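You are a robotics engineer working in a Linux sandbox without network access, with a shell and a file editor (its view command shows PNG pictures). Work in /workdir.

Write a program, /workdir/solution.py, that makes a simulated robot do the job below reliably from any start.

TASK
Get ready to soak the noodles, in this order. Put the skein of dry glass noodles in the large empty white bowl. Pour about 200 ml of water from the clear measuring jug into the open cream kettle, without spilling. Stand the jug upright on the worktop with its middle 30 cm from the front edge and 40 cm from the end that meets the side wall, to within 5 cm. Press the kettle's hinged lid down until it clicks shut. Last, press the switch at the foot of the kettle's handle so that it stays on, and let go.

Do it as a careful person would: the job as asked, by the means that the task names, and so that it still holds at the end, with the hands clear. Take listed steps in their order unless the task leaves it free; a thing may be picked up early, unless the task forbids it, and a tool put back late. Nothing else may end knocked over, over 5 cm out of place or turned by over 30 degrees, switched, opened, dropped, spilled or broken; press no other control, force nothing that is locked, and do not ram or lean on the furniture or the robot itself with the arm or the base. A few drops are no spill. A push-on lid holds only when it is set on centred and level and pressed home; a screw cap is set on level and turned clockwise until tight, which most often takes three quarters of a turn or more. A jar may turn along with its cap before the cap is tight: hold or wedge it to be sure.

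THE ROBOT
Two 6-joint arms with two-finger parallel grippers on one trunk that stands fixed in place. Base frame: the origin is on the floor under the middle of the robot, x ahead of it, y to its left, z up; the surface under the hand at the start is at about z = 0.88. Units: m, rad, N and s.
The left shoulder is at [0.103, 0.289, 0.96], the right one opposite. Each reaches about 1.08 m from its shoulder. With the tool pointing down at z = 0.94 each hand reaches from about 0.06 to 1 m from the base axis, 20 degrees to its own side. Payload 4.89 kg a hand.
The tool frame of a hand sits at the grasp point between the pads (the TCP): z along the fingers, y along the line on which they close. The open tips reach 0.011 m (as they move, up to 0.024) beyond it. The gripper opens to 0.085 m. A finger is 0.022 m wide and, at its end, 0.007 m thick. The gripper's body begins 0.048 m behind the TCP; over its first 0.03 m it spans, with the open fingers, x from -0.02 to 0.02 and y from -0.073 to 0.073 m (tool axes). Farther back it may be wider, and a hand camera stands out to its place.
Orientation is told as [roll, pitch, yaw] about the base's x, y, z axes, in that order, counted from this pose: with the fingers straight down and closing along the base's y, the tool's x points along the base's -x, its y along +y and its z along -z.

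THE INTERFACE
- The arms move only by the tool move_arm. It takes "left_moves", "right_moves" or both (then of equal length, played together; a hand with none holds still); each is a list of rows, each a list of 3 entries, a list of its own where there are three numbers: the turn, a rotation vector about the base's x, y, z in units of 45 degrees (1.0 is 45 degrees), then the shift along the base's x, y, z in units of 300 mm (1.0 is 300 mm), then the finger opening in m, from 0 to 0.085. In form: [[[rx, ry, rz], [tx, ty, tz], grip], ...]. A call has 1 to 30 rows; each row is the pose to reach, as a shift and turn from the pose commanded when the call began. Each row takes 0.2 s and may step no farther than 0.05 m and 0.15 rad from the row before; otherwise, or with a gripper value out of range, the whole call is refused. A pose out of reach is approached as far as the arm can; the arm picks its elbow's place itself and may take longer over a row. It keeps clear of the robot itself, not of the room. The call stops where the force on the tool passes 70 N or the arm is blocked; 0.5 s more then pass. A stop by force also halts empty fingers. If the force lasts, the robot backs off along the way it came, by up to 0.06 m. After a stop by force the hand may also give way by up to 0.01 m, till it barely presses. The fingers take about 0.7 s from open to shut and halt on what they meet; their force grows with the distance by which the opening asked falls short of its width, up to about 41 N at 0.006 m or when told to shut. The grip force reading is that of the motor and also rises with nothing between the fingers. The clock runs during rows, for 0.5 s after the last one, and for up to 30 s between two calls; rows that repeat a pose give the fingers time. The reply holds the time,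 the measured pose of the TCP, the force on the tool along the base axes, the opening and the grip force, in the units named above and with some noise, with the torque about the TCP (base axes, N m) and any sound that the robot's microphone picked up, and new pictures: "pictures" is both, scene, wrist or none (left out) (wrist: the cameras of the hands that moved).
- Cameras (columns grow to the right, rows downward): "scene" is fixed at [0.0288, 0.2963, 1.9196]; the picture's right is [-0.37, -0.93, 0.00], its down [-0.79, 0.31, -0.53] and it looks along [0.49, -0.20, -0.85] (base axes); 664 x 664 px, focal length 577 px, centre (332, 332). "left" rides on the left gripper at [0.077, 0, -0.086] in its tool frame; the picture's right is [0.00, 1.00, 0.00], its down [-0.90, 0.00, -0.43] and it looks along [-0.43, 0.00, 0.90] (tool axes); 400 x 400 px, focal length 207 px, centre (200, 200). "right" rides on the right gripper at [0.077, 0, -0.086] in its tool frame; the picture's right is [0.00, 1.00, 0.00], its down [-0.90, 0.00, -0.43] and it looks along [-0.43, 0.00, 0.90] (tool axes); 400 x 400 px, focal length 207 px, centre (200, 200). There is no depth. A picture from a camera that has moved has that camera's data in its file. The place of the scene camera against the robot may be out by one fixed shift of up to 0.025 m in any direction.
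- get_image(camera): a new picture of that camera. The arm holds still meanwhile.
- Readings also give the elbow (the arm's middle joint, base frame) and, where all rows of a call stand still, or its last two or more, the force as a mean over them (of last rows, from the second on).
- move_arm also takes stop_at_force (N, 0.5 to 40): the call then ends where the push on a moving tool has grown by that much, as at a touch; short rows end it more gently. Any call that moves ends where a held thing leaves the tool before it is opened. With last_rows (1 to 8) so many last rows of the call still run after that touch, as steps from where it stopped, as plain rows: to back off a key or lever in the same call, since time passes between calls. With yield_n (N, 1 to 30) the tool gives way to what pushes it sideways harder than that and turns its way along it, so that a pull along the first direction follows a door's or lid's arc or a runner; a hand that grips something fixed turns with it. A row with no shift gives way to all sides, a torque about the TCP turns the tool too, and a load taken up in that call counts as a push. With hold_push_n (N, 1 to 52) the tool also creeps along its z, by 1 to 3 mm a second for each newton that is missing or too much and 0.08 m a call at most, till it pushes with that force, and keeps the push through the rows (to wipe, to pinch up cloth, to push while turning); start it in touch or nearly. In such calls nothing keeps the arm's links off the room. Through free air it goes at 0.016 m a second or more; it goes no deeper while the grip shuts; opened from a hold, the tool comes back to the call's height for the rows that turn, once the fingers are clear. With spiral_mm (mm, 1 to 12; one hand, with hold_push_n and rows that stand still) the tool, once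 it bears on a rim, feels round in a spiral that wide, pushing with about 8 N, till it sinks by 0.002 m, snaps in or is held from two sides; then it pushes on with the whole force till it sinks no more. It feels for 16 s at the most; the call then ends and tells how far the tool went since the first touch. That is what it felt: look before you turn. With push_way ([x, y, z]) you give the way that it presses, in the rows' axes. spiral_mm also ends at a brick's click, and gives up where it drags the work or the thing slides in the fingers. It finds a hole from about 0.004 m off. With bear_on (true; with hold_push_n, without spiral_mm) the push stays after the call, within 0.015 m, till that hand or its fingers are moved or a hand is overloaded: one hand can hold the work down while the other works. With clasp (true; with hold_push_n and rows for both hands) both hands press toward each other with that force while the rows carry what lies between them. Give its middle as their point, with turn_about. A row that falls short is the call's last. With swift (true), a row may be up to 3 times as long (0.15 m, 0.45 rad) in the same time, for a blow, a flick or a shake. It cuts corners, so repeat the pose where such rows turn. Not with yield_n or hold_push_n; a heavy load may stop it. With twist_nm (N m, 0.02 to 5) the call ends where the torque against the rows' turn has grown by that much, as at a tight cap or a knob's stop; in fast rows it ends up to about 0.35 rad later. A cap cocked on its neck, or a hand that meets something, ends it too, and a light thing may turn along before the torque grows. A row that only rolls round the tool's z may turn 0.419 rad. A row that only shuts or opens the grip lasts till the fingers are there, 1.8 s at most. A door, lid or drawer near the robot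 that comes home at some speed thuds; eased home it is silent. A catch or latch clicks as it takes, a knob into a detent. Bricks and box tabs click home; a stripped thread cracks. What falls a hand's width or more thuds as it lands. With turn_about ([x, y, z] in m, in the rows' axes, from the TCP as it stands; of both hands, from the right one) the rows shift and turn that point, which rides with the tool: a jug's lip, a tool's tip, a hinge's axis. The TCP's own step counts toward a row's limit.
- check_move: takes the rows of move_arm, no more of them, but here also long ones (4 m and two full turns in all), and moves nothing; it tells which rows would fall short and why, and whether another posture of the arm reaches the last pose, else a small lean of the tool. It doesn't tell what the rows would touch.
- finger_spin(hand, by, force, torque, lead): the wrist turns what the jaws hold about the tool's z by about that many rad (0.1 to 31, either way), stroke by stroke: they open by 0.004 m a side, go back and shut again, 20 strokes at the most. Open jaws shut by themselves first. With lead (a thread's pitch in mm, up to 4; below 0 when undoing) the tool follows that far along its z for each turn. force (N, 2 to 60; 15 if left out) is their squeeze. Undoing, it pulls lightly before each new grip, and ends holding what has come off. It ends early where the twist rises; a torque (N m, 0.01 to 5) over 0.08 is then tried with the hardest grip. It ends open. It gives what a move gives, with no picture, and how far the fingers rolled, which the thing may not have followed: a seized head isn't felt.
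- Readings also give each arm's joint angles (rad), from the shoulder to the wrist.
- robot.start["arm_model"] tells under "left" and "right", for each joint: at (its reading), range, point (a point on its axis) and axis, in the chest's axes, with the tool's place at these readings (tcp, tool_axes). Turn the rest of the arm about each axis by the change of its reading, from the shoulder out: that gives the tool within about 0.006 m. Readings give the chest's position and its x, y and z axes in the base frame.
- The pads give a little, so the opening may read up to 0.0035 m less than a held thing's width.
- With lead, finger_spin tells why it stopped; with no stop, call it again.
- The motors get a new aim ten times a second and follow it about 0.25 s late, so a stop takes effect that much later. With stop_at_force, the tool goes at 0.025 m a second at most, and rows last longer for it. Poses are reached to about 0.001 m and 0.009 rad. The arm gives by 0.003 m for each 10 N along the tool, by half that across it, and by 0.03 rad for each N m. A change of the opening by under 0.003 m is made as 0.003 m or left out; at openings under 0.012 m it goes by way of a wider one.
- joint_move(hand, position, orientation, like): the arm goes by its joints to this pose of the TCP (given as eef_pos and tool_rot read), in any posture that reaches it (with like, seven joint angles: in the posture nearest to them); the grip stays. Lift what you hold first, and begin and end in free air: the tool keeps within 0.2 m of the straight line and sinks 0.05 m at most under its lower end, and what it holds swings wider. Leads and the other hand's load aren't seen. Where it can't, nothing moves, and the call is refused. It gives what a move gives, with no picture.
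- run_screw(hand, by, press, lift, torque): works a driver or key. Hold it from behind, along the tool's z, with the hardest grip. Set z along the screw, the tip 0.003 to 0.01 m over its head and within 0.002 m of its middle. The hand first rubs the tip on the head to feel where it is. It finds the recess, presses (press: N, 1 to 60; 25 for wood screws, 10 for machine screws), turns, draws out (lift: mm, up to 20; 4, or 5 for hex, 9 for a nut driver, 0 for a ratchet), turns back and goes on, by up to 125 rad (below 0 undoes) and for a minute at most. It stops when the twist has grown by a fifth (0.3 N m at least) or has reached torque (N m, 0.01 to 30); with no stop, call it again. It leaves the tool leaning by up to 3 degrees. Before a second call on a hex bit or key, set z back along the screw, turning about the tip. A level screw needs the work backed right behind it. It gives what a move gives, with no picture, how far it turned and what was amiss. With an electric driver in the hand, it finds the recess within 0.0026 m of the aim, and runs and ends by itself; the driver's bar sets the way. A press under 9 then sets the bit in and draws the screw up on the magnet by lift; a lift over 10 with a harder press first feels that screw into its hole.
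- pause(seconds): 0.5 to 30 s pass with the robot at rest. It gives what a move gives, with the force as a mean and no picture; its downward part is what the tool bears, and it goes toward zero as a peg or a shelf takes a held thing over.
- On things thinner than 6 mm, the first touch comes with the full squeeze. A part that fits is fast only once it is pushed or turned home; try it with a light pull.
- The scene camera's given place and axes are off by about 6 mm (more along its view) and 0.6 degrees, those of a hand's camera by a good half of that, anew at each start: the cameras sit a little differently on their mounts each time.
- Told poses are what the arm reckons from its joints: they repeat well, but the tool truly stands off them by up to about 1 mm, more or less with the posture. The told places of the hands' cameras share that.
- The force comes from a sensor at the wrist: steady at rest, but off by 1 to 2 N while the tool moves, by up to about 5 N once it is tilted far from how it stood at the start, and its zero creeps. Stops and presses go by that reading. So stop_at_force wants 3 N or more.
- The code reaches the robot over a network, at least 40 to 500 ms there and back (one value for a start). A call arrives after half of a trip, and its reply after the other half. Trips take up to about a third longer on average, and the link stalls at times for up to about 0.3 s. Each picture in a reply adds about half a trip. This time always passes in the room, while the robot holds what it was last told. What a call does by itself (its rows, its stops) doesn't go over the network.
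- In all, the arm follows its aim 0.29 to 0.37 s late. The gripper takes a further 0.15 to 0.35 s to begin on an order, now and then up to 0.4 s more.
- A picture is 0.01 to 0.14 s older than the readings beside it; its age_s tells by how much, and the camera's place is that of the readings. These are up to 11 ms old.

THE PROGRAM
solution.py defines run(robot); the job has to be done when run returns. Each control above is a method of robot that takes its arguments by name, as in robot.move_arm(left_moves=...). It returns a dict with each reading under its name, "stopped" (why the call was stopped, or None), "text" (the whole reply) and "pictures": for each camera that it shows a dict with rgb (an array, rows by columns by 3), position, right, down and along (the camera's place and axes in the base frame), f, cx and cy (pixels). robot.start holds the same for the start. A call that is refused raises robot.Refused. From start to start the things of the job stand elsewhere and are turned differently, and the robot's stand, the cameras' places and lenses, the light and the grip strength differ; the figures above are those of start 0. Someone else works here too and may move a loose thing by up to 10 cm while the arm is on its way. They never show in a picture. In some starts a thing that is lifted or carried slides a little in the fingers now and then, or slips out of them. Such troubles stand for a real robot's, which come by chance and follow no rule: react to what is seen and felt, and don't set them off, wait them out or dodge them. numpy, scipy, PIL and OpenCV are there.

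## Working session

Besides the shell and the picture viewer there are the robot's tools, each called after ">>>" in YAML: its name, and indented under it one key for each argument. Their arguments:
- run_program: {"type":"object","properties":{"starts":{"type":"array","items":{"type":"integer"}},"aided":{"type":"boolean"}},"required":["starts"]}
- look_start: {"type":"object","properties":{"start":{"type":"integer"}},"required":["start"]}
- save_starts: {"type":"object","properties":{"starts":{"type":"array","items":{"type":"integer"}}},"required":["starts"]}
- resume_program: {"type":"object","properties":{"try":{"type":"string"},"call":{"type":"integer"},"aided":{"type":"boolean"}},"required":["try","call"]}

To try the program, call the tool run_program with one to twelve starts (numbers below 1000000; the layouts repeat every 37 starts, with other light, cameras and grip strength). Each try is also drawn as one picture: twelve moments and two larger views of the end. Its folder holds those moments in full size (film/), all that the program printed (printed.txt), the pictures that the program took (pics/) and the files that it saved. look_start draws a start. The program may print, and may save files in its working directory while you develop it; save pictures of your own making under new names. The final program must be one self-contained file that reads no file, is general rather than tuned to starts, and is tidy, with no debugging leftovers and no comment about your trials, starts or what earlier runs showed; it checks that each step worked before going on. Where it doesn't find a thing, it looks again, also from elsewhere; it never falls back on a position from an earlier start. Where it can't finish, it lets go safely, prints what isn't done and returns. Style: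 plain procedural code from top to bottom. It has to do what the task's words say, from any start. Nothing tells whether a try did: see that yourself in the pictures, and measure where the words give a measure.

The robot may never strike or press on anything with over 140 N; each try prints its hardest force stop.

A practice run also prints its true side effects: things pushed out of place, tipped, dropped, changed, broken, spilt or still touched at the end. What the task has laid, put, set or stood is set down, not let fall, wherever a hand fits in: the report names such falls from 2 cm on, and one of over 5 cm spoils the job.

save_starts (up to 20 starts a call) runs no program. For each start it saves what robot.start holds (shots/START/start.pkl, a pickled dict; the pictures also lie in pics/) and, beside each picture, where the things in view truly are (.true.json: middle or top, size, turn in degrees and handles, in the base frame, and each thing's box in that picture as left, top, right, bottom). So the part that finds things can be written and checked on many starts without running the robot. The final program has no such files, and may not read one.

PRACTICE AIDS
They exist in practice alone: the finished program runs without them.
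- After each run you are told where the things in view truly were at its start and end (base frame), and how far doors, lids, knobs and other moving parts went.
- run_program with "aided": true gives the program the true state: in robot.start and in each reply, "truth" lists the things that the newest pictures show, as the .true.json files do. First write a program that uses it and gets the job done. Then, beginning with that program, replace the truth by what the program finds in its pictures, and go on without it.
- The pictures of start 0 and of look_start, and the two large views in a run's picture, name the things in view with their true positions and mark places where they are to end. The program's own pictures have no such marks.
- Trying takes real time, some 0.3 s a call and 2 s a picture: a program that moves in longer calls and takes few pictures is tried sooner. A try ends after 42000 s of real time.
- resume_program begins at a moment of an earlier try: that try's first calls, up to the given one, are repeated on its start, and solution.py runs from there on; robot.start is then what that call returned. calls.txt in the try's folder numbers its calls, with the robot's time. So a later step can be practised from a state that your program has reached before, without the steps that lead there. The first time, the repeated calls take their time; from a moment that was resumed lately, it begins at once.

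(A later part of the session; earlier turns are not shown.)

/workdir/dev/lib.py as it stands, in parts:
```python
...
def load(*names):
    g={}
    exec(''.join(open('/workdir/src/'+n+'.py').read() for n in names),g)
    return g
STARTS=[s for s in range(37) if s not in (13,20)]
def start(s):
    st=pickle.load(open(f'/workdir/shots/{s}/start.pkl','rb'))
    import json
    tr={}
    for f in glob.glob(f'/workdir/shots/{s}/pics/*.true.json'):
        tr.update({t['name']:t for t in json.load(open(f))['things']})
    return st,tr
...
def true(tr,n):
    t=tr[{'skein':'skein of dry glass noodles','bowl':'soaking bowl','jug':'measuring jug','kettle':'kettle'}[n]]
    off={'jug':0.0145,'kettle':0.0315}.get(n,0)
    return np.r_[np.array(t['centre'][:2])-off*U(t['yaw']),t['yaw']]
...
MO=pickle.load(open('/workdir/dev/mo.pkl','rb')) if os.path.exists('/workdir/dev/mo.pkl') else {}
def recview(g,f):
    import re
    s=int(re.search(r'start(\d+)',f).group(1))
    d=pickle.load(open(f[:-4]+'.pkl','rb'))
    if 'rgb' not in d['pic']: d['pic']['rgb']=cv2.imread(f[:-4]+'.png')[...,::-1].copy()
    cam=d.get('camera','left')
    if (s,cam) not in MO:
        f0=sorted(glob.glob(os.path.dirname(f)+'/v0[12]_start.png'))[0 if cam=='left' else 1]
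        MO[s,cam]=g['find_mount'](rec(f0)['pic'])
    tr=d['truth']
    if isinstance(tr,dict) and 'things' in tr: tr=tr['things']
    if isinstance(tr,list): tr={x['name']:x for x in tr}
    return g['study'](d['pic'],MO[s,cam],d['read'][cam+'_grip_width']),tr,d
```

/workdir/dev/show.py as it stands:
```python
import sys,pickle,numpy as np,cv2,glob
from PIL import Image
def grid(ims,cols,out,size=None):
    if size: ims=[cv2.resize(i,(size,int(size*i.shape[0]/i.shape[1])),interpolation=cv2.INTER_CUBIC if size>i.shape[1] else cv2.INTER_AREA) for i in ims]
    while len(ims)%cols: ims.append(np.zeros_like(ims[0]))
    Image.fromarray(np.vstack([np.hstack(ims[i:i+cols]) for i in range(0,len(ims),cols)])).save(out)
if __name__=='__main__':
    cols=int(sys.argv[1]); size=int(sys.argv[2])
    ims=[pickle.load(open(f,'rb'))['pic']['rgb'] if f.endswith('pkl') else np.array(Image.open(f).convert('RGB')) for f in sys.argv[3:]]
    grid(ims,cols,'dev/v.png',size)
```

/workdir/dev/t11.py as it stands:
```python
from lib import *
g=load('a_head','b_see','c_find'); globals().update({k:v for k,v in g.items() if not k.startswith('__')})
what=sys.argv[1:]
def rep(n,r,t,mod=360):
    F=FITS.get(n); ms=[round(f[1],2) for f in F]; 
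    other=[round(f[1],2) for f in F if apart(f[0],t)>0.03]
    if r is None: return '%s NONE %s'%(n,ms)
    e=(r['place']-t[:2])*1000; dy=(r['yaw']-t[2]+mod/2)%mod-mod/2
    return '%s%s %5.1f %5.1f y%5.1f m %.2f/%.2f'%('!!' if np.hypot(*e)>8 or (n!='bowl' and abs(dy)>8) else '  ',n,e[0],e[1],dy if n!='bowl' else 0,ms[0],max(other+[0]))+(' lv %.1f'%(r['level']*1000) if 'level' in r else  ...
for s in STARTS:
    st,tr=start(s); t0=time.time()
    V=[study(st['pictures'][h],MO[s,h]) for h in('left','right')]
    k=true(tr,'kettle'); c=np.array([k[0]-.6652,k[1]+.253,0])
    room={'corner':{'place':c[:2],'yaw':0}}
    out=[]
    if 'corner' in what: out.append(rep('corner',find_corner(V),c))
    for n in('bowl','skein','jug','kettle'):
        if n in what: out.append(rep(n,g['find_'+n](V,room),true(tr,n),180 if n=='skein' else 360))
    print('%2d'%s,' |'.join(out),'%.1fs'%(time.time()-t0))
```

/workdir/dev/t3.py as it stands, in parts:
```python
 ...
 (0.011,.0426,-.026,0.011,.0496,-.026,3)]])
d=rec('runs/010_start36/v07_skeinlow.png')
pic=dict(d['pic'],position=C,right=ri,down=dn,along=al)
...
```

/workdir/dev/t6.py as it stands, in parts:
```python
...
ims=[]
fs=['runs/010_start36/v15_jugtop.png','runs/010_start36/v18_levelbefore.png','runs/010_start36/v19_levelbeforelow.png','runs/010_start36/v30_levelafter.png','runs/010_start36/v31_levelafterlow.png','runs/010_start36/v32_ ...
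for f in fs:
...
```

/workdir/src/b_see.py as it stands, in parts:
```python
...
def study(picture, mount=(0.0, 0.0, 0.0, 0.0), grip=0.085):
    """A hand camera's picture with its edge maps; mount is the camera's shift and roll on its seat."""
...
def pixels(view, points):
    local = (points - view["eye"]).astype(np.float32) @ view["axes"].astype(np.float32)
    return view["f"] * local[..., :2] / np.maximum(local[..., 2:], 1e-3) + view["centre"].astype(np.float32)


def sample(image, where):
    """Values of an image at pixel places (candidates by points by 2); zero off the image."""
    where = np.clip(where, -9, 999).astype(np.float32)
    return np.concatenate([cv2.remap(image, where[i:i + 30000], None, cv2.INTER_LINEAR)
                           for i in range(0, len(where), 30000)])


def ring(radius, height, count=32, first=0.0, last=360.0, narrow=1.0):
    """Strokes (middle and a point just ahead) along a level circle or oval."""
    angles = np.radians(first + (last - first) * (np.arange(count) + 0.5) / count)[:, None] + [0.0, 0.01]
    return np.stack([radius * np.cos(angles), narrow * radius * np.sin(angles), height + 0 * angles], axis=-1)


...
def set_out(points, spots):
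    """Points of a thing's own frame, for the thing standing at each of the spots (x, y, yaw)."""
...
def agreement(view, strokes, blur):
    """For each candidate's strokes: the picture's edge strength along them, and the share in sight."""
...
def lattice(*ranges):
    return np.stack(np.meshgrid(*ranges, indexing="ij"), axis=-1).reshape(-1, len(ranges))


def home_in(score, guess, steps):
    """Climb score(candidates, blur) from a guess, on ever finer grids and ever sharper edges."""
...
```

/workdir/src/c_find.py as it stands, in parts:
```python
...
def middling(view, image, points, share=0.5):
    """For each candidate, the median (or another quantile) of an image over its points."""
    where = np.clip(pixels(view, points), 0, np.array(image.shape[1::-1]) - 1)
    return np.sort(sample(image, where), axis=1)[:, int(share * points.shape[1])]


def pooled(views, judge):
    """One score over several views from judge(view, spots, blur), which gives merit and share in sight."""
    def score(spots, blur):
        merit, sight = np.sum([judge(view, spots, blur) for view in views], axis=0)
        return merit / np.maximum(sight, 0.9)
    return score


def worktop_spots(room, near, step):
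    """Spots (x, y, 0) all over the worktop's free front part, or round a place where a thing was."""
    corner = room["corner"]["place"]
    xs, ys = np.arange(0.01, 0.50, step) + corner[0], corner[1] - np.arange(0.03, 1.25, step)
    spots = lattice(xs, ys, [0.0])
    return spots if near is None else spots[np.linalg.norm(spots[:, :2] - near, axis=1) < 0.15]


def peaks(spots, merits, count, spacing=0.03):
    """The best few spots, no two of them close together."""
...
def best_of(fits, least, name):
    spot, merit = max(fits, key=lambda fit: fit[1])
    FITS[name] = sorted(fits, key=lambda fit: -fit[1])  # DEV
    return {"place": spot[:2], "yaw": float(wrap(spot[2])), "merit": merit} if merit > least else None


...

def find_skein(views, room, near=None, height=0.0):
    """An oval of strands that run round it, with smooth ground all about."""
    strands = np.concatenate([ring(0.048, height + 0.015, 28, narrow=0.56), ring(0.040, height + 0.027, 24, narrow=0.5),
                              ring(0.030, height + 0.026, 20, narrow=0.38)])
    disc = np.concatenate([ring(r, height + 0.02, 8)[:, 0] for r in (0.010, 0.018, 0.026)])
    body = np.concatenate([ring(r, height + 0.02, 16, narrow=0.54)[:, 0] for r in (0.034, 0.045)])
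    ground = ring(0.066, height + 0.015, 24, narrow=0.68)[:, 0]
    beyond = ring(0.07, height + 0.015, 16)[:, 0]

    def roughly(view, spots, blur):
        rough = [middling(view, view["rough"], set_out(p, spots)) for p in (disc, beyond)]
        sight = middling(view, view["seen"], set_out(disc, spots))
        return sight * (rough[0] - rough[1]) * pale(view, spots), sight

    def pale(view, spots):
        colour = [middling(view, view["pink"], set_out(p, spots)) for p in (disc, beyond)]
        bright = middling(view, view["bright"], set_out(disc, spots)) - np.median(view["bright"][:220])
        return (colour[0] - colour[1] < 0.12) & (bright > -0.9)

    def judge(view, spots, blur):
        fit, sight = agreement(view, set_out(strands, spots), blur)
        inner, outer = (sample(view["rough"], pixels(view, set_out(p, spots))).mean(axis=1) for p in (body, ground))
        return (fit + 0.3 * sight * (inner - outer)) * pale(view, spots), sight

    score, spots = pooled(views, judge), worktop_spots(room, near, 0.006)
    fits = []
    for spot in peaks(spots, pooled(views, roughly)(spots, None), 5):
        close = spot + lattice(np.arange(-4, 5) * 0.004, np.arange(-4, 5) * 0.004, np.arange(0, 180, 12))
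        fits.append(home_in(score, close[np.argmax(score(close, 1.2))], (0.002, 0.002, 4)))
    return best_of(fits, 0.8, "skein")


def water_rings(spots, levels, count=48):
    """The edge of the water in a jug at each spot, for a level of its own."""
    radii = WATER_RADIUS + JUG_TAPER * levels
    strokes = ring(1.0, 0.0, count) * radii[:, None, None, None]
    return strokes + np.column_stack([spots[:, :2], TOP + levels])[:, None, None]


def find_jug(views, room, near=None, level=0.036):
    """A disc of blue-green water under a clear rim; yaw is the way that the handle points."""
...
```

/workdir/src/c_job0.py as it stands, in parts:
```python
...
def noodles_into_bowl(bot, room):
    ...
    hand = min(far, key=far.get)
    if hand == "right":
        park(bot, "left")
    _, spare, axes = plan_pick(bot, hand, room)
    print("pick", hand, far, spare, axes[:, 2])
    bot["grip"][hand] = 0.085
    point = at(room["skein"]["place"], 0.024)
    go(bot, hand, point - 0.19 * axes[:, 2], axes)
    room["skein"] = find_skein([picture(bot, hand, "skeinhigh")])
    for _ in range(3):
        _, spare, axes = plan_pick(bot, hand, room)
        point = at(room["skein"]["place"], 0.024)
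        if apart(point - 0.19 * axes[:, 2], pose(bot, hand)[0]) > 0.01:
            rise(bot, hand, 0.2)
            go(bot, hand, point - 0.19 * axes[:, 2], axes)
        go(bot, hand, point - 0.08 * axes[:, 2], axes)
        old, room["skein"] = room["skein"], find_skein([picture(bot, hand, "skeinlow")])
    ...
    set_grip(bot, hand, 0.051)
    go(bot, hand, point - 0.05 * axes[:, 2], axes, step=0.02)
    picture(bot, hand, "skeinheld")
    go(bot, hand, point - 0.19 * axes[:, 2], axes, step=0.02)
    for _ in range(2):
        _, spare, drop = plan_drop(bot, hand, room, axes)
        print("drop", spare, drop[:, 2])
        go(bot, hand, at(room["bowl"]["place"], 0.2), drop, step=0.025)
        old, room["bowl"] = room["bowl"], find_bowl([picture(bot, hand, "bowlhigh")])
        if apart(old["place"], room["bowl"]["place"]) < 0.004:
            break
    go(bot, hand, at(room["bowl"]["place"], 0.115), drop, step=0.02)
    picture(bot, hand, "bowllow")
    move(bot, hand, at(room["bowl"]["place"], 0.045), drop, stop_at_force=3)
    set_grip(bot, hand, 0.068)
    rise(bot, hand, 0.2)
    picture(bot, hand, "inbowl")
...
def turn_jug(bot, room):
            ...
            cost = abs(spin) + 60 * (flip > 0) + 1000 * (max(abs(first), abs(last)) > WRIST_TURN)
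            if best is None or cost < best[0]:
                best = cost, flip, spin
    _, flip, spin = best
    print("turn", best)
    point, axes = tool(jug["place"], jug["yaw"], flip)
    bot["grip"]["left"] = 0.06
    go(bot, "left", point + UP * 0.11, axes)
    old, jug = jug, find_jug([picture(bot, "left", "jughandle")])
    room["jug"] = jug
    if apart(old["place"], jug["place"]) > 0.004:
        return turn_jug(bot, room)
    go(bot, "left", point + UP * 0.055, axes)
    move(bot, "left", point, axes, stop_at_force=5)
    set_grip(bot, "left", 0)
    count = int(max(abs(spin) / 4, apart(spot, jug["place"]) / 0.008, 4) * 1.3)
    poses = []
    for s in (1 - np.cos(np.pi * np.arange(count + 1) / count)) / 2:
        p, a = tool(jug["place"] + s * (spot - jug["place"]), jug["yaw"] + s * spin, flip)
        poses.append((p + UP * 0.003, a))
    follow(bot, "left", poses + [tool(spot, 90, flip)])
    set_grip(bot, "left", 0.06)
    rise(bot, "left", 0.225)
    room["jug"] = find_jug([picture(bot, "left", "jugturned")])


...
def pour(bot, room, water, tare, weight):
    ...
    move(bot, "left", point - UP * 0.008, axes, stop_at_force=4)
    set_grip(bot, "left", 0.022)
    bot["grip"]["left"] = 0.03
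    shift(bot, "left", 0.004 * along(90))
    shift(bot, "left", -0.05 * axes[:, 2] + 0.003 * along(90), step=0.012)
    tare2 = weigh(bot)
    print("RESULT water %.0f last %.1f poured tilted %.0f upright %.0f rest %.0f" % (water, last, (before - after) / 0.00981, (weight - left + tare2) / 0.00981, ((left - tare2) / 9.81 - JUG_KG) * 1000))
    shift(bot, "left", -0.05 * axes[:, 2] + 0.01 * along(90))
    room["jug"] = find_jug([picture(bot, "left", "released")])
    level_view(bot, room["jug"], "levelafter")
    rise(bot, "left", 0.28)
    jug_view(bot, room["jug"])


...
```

View /workdir/dev/v.png

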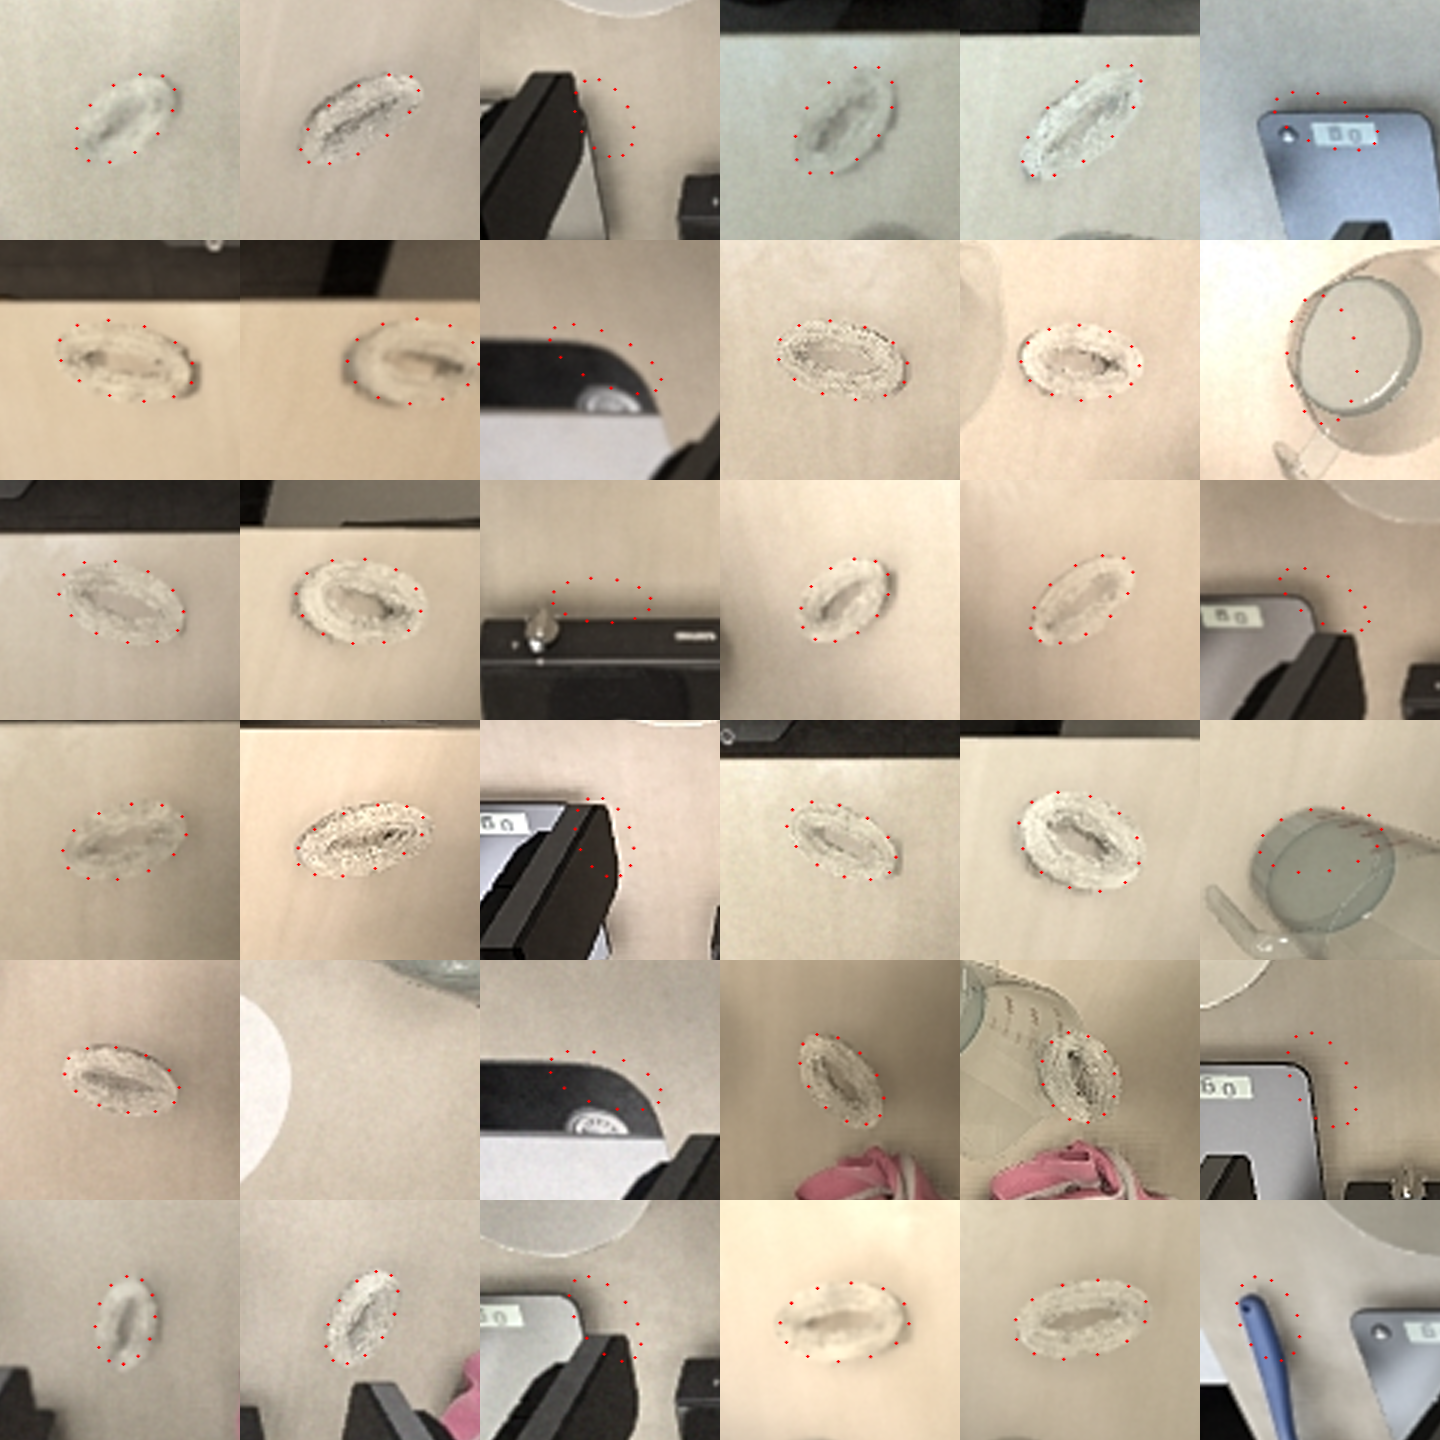

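```bash
cd /workdir; python3 - <<'E'
s=open('/workdir/src/c_find.py').read()
a=s.index('def find_skein'); b=s.index('def water_rings')
s=s[:a]+'''def find_skein(views, room, near=None, height=0.0):
    """An oval of strands that run round it, coloured like the smooth ground about it."""
    strands = np.concatenate([ring(0.048, height + 0.015, 28, narrow=0.56),
                              ring(0.040, height + 0.027, 24, narrow=0.5),
                              ring(0.030, height + 0.026, 20, narrow=0.38)])
    disc = np.concatenate([ring(r, height + 0.02, 10)[:, 0] for r in (0.008, 0.016, 0.024)])
    beyond = ring(0.068, height + 0.015, 20)[:, 0]
    body = np.concatenate([ring(r, height + 0.02, 16, narrow=0.54)[:, 0] for r in (0.034, 0.045)])
    ground = ring(0.066, height + 0.015, 24, narrow=0.68)[:, 0]

    def pale(view, spots, inner, outer):
        """1 where a patch has one colour, much the same as the ground's, down to 0 where it hasn't."""
        inner, outer = set_out(inner, spots), set_out(outer, spots)
        cool, bright = (np.sort(sample(view[key], pixels(view, inner)), axis=1) for key in ("cool", "bright"))
        middle = inner.shape[1] // 2
        odd = np.max([(cool[:, -3] - cool[:, 2]) / 0.12, (bright[:, -3] - bright[:, 4]) / 0.9,
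                      np.abs(cool[:, middle] - middling(view, view["cool"], outer)) / 0.10,
                      (np.percentile(view["bright"][:220], 60) - bright[:, middle]) / 1.2], axis=0)
        return np.clip(2.5 - 2 * odd, 0, 1)

    def roughly(view, spots, blur):
        inner = middling(view, view["rough"], set_out(disc, spots), 0.25)
        outer = middling(view, view["rough"], set_out(beyond, spots), 0.6)
        sight = sample(view["seen"], pixels(view, set_out(disc, spots))).mean(axis=1)
        return sight * (np.minimum(inner, 2.0) - outer) * pale(view, spots, disc, beyond), sight

    def judge(view, spots, blur):
        fit, sight = agreement(view, set_out(strands, spots), blur)
        inner = middling(view, view["rough"], set_out(body, spots), 0.25)
        outer = middling(view, view["rough"], set_out(ground, spots), 0.6)
        return (fit + 0.4 * sight * (np.minimum(inner, 2.0) - outer)) * pale(view, spots, body, ground), sight

    score, spots = pooled(views, judge), worktop_spots(room, near, 0.006)
    fits = []
    for spot in peaks(spots, pooled(views, roughly)(spots, None), 5):
        close = spot + lattice(np.arange(-4, 5) * 0.004, np.arange(-4, 5) * 0.004, np.arange(0, 180, 12))
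        fits.append(home_in(score, close[np.argmax(score(close, 1.2))], (0.002, 0.002, 4)))
    return best_of(fits, 0.7, "skein")


'''+s[b:]
open('/workdir/src/c_find.py','w').write(s)
E
python3 dev/t11.py skein kettle
cat > dev/t13.py <<'E'
from lib import *
import re
g=load('a_head','b_see','c_find'); globals().update({k:v for k,v in g.items() if not k.startswith('__')})
exec('def rep'+open('/workdir/dev/t11.py').read().split('def rep')[1].split('for s in STARTS')[0])
TAGS={'skein':('survey','skeinhigh','skeinlow','inbowl'),'bowl':('bowlhigh','bowllow','inbowl'),'jug':('jugtop','jughandle','jugturned','levelbefore','levelbeforelow','levelafter','levelafterlow','released'),'kettle':('kettle','carry')}
for n in sys.argv[2:]:
  for f in sorted(glob.glob(sys.argv[1]+'/v*.png')):
    tag=re.search(r'v\d+_(\w+)\.png',f).group(1)
    if tag not in TAGS[n]: continue
    v,tr,d=recview(g,f)
    s=int(re.search(r'start(\d+)',f).group(1))
    k=true(start(s%37)[1],'kettle'); room={'corner':{'place':np.array([k[0]-.6652,k[1]+.253]),'yaw':0}}
    try: t=true(tr,n)
    except KeyError: continue
    kw={}
    if n=='skein' and tag=='inbowl': kw['height']=0.031
    if n=='jug' and 'after' in tag or tag=='released': kw['level']=0.012
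    t0=time.time()
    r=g['find_'+n]([v],room,t[:2]+[.04,-.05],**kw)
    print(f[5:].ljust(42),rep(n,r,t,180 if n=='skein' else 360),'%.1fs'%(time.time()-t0))
E
python3 dev/t13.py 'runs/010_*' skein bowl jug kettle
```

```text
 0 !!skein   0.9   3.6 y-10.7 m 1.25/0.58 |  kettle  -3.0   2.3 y -0.2 m 1.57/0.00 1.1s
 1   skein   4.8   1.5 y  7.0 m 1.13/0.71 |  kettle   5.7   3.8 y -0.4 m 1.28/0.39 1.0s
 2   skein  -2.0   0.9 y  3.0 m 1.18/0.69 |!!kettle  -3.7  -3.7 y-99.2 m 1.14/0.57 1.0s
 3   skein  -2.7   0.0 y -1.2 m 0.89/0.60 |!!kettle   2.7   1.2 y-98.7 m 0.85/0.36 0.9s
 4 !!skein   1.3   1.9 y -8.5 m 1.22/0.65 |!!kettle  -0.4  -0.3 y-97.2 m 1.24/0.37 1.0s
 5   skein   3.6   0.1 y -1.0 m 1.03/0.67 |!!kettle   9.2  -2.0 y-96.2 m 1.18/0.77 0.9s
 6 !!skein   6.2   2.3 y-10.0 m 1.16/0.52 |  kettle   4.0  -0.3 y -1.3 m 1.33/0.00 0.9s
 7   skein  -5.7  -1.8 y  4.5 m 1.16/0.65 |!!kettle   8.4   2.0 y-102.8 m 1.23/0.38 1.0s
 8   skein  -0.6   1.0 y -4.7 m 1.15/0.74 |  kettle  -2.2   1.1 y -0.1 m 1.83/0.44 0.9s
 9   skein   0.8   0.3 y -2.6 m 1.13/0.67 |  kettle   7.9  -1.2 y -0.6 m 1.52/0.39 0.9s
10   skein  -0.4   1.3 y -0.4 m 1.14/0.67 |!!kettle  -6.5   2.0 y-98.2 m 1.31/0.00 0.9s
11   skein   1.2   1.5 y  2.4 m 1.20/0.92 |  kettle   4.6   4.7 y -0.4 m 1.36/0.36 0.9s
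12 !!skein 112.6 120.5 y 78.8 m 0.91/0.91 |!!kettle   8.4  -0.4 y-98.7 m 1.07/0.44 0.9s
14   skein  -0.8   3.9 y  5.6 m 1.32/0.86 |!!kettle  -3.1   3.9 y-98.2 m 1.03/0.33 0.9s
15   skein   0.6   5.4 y  1.7 m 1.08/0.88 |  kettle  -0.7  -2.2 y -0.3 m 1.34/0.41 0.9s
16   skein   1.7   4.0 y -6.2 m 1.19/0.55 |!!kettle  -0.5   2.0 y-100.2 m 1.43/0.49 0.9s
17   skein   1.3   1.1 y -0.4 m 0.99/0.70 |  kettle   0.9  -0.7 y -0.0 m 1.80/0.00 0.8s
18   skein  -2.8  -0.7 y -0.3 m 1.05/0.63 |!!kettle  -2.1  -2.7 y-98.2 m 1.33/0.45 0.9s
19   skein   4.5  -0.9 y -0.6 m 1.28/0.65 |  kettle   5.4   1.0 y -0.6 m 1.51/0.45 0.9s
21 !!skein   3.7   7.3 y  5.3 m 1.05/0.62 |  kettle   3.6   3.8 y -0.2 m 1.46/0.51 0.9s
22   skein   3.6   3.7 y -0.6 m 1.09/0.71 |!!kettle   6.4   3.0 y-95.6 m 1.11/0.56 0.9s
23 !!skein 229.8 -544.3 y-21.0 m 0.97/0.97 |!!kettle  -0.9  -1.4 y-97.2 m 1.39/0.45 0.9s
24   skein  -0.8   5.1 y  7.5 m 1.26/0.72 |!!kettle   2.8   9.3 y -0.2 m 1.40/0.41 0.9s
25   skein   2.7   5.1 y  1.5 m 1.21/0.95 |!!kettle   2.1   5.5 y-95.5 m 1.41/0.43 0.9s
26   skein  -1.2   2.8 y  8.0 m 1.09/0.75 |!!kettle   6.7   5.4 y-96.8 m 1.31/0.48 0.8s
27   skein   1.2   7.6 y  2.6 m 1.07/0.54 |  kettle  -4.2   3.0 y -0.7 m 1.44/0.50 0.8s
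28 !!skein  -2.7  -3.3 y -8.7 m 0.92/0.87 |!!kettle  -1.5  -2.0 y-97.2 m 1.12/0.42 0.9s
29   skein   0.9   2.9 y -1.0 m 1.09/0.81 |!!kettle   3.9   2.6 y-97.7 m 1.59/0.00 0.9s
30   skein   0.4   7.5 y -2.8 m 0.94/0.73 |!!kettle  -3.9   5.1 y-103.6 m 1.30/0.41 0.9s
31   skein   1.7   5.3 y -3.7 m 1.23/0.54 |  kettle   6.2  -2.2 y -0.9 m 1.49/0.34 0.9s
32   skein  -2.7   3.8 y  4.4 m 1.04/0.69 |!!kettle   1.6   1.4 y-97.2 m 1.10/0.42 0.9s
33 !!skein   6.6   0.4 y -9.5 m 0.98/0.62 |  kettle   1.3  -1.8 y -0.8 m 1.41/0.00 1.0s
34   skein  -3.4   3.7 y -3.7 m 1.26/0.55 |  kettle  -0.7   4.3 y -0.2 m 1.89/0.37 1.0s
35 !!skein -222.5 247.9 y-37.0 m 0.72/0.72 |!!kettle   2.6   0.4 y-98.2 m 1.28/0.35 1.0s
36 !!skein   6.6  -4.6 y -4.3 m 1.10/0.55 |!!kettle  -3.8  -1.0 y-102.4 m 1.37/0.42 0.9s
010_start3/v03_survey.png                  !!skein   1.9   4.9 y-12.3 m 1.08/0.70 0.2s
010_start3/v04_survey.png                    skein   0.8   1.2 y  4.8 m 1.13/0.71 0.1s
010_start3/v06_skeinhigh.png                 skein  -1.0   4.5 y -7.8 m 1.19/0.75 0.2s
010_start3/v07_skeinlow.png                  skein   0.7   3.6 y -6.0 m 1.12/0.39 0.2s
010_start3/v12_inbowl.png                  !!skein   8.3  -8.2 y -1.0 m 1.01/0.00 0.2s
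010_start36/v03_survey.png                 !!skein   2.2   8.1 y  4.0 m 1.33/0.62 0.2s
010_start36/v04_survey.png                   skein   2.7  -2.4 y  5.4 m 1.51/0.68 0.2s
010_start36/v06_skeinhigh.png              !!skein   6.5  -6.1 y  0.8 m 1.04/0.43 0.2s
010_start36/v07_skeinlow.png                 skein  -2.2  -2.1 y  1.2 m 1.21/0.08 0.2s
010_start36/v12_inbowl.png                 !!skein -15.1  20.9 y 26.8 m 1.16/0.00 0.2s
010_start3/v10_bowlhigh.png                  bowl   0.2  -1.9 y  0.0 m 1.23/0.37 0.0s
010_start3/v11_bowllow.png                   bowl  -0.6  -1.4 y  0.0 m 1.21/0.26 0.0s
010_start3/v12_inbowl.png                    bowl  -0.2  -1.5 y  0.0 m 1.50/0.22 0.0s
010_start36/v10_bowlhigh.png                 bowl   0.6  -0.6 y  0.0 m 1.68/0.37 0.0s
010_start36/v11_bowllow.png                bowl NONE [0.82, 0.24, 0.23] 0.0s
010_start36/v12_inbowl.png                   bowl   0.6  -0.8 y  0.0 m 2.02/0.28 0.0s
010_start3/v15_jugtop.png                    jug  -0.1  -0.3 y -0.4 m 0.84/0.26 lv 15.0 0.1s
010_start3/v16_jughandle.png                 jug   2.9  -1.8 y  0.8 m 0.77/0.00 lv 38.2 0.1s
010_start3/v17_jugturned.png                 jug   0.8  -1.9 y -0.1 m 0.95/0.00 lv 40.1 0.1s
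010_start3/v18_levelbefore.png             !!jug   2.5  -0.9 y117.1 m 1.10/0.47 lv 40.0 0.1s
010_start3/v19_levelbeforelow.png          !!jug   2.4  -0.5 y-100.4 m 0.64/0.34 lv 40.7 0.1s
010_start3/v29_released.png                !!jug   0.6  -0.1 y-63.3 m 0.83/0.00 lv 14.4 0.1s
010_start3/v30_levelafter.png              !!jug   2.5  -0.7 y  9.9 m 0.91/0.22 lv 12.7 0.1s
010_start3/v31_levelafterlow.png           !!jug   2.4  -1.0 y-101.5 m 0.66/0.00 lv 14.1 0.1s
010_start3/v32_jugtop.png                    jug   0.9  -0.8 y  0.3 m 0.79/0.19 lv 13.6 0.1s
010_start36/v15_jugtop.png                   jug   0.1   2.3 y  0.2 m 0.99/0.21 lv 32.3 0.1s
010_start36/v16_jughandle.png                jug   0.4   0.8 y  0.7 m 1.13/0.00 lv 34.2 0.1s
010_start36/v17_jugturned.png                jug  -0.1   1.9 y -0.1 m 1.19/0.00 lv 37.2 0.1s
010_start36/v18_levelbefore.png            !!jug   2.4   0.4 y104.7 m 1.20/0.00 lv 34.4 0.1s
010_start36/v19_levelbeforelow.png         jug NONE [0.59, 0.43, 0.38] 0.1s
010_start36/v29_released.png               !!jug   0.3   2.2 y 35.4 m 1.04/0.26 lv 3.6 0.1s
010_start36/v30_levelafter.png             !!jug   2.8  -0.3 y-12.8 m 0.99/0.00 lv 5.5 0.1s
010_start36/v31_levelafterlow.png          !!jug  13.6   1.3 y100.4 m 0.84/0.00 lv 3.2 0.1s
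010_start36/v32_jugtop.png                   jug  -0.3   1.1 y  0.8 m 0.84/0.00 lv 13.0 0.1s
010_start3/v13_kettle.png                    kettle   1.1   0.3 y -0.4 m 1.66/0.49 0.1s
010_start3/v14_kettle.png                    kettle   1.3   0.2 y -0.4 m 1.80/0.00 0.1s
010_start3/v23_carry.png                     kettle   1.9  -0.2 y -0.8 m 1.21/0.00 0.1s
010_start36/v13_kettle.png                   kettle  -1.7   2.8 y -0.1 m 1.80/0.44 0.1s
010_start36/v14_kettle.png                   kettle  -1.0   2.9 y -0.4 m 1.81/0.00 0.1s
010_start36/v23_carry.png                    kettle  -3.1   2.3 y -1.2 m 1.39/0.00 0.1s
010_start36/v34_kettle.png                   kettle  -2.1   2.4 y -0.0 m 1.61/0.42 0.1s
```

```bash
cd /workdir; cat > dev/t14.py <<'E'
from lib import *
g=load('a_head','b_see','c_find'); globals().update({k:v for k,v in g.items() if not k.startswith('__')})
D=[]
for f in sorted(glob.glob('runs/010_*/v*_skein[hl][io][gw]*.png')+glob.glob('runs/010_*/v03_survey.png')):
    v,tr,d=recview(g,f); D.append((v,true(tr,'skein')))
for s in STARTS[:18]:
    st,tr=start(s); D.append((study(st['pictures']['left'],MO[s,'left']),true(tr,'skein')))
ims=[]
for v,t in D[:6]+D[6::3]:
    u=np.arange(-.07,.07,.0004); P=lattice(u,u,[.018]).reshape(len(u),len(u),3).transpose(1,0,2)
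    W=pixels(v,set_out(P,[t])[0]); im=cv2.remap(v['rgb'],W,None,cv2.INTER_CUBIC).astype(float)
    im=np.clip((im-np.median(im))*2+140,0,255).astype(np.uint8)
    for a in np.radians(np.arange(0,360,15)): cv2.circle(im,(int(175+125*np.cos(a)),int(175+70*np.sin(a))),1,(255,0,0),-1)
    ims.append(im)
grid(ims,4,'dev/v.png')
# mean agreement for rings
for z in (0.005,0.012,0.02,0.027):
    print('z',z)
    for a in (0.026,0.03,0.034,0.038,0.042,0.046,0.05,0.053):
        print('  a %.3f'%a,' '.join('%.2f'%np.mean([agreement(v,set_out(ring(a,z,32,narrow=b/a),[t]),.3)[0][0] for v,t in D]) for b in (0.007,0.010,0.013,0.016,0.019,0.022,0.025,0.028,0.031)))
E
python3 dev/t14.py
```

```text
z 0.005
  a 0.026 0.51 0.42 0.31 0.19 0.14 0.13 0.14 0.12 0.11
  a 0.030 0.51 0.45 0.37 0.29 0.22 0.20 0.22 0.22 0.21
  a 0.034 0.49 0.49 0.44 0.34 0.29 0.29 0.33 0.33 0.31
  a 0.038 0.47 0.52 0.48 0.36 0.32 0.36 0.40 0.40 0.38
  a 0.042 0.42 0.47 0.44 0.36 0.35 0.40 0.46 0.45 0.44
  a 0.046 0.38 0.44 0.41 0.38 0.40 0.47 0.54 0.56 0.49
  a 0.050 0.29 0.36 0.34 0.33 0.39 0.45 0.48 0.47 0.40
  a 0.053 0.25 0.31 0.29 0.26 0.32 0.37 0.41 0.41 0.39
z 0.012
  a 0.026 0.55 0.47 0.32 0.20 0.17 0.13 0.16 0.14 0.09
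  a 0.030 0.61 0.57 0.43 0.31 0.27 0.23 0.25 0.25 0.20
  a 0.034 0.55 0.54 0.44 0.38 0.32 0.30 0.33 0.33 0.30
  a 0.038 0.50 0.51 0.44 0.37 0.32 0.35 0.39 0.42 0.36
  a 0.042 0.41 0.44 0.38 0.34 0.35 0.37 0.44 0.49 0.41
  a 0.046 0.38 0.43 0.41 0.38 0.41 0.47 0.56 0.60 0.49
  a 0.050 0.28 0.33 0.31 0.32 0.37 0.45 0.52 0.51 0.39
  a 0.053 0.24 0.29 0.26 0.27 0.32 0.39 0.46 0.45 0.37
z 0.02
  a 0.026 0.63 0.55 0.33 0.23 0.18 0.14 0.17 0.17 0.08
  a 0.030 0.69 0.61 0.42 0.34 0.29 0.24 0.27 0.29 0.18
  a 0.034 0.60 0.55 0.41 0.38 0.33 0.30 0.33 0.35 0.27
  a 0.038 0.50 0.47 0.39 0.39 0.33 0.32 0.39 0.43 0.33
  a 0.042 0.41 0.40 0.34 0.34 0.31 0.32 0.43 0.47 0.37
  a 0.046 0.36 0.36 0.34 0.36 0.39 0.45 0.55 0.59 0.46
  a 0.050 0.27 0.32 0.30 0.33 0.40 0.48 0.57 0.53 0.38
  a 0.053 0.23 0.28 0.27 0.30 0.36 0.43 0.48 0.43 0.35
z 0.027
  a 0.026 0.65 0.55 0.33 0.24 0.18 0.17 0.17 0.17 0.07
  a 0.030 0.69 0.59 0.38 0.32 0.26 0.23 0.26 0.26 0.16
  a 0.034 0.61 0.52 0.39 0.39 0.34 0.30 0.33 0.35 0.26
  a 0.038 0.48 0.44 0.37 0.40 0.34 0.34 0.40 0.42 0.32
  a 0.042 0.37 0.34 0.31 0.32 0.30 0.34 0.44 0.45 0.34
  a 0.046 0.32 0.33 0.33 0.35 0.39 0.44 0.57 0.56 0.43
  a 0.050 0.26 0.29 0.30 0.33 0.38 0.45 0.57 0.50 0.35
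  a 0.053 0.22 0.24 0.24 0.28 0.33 0.40 0.47 0.38 0.30
```

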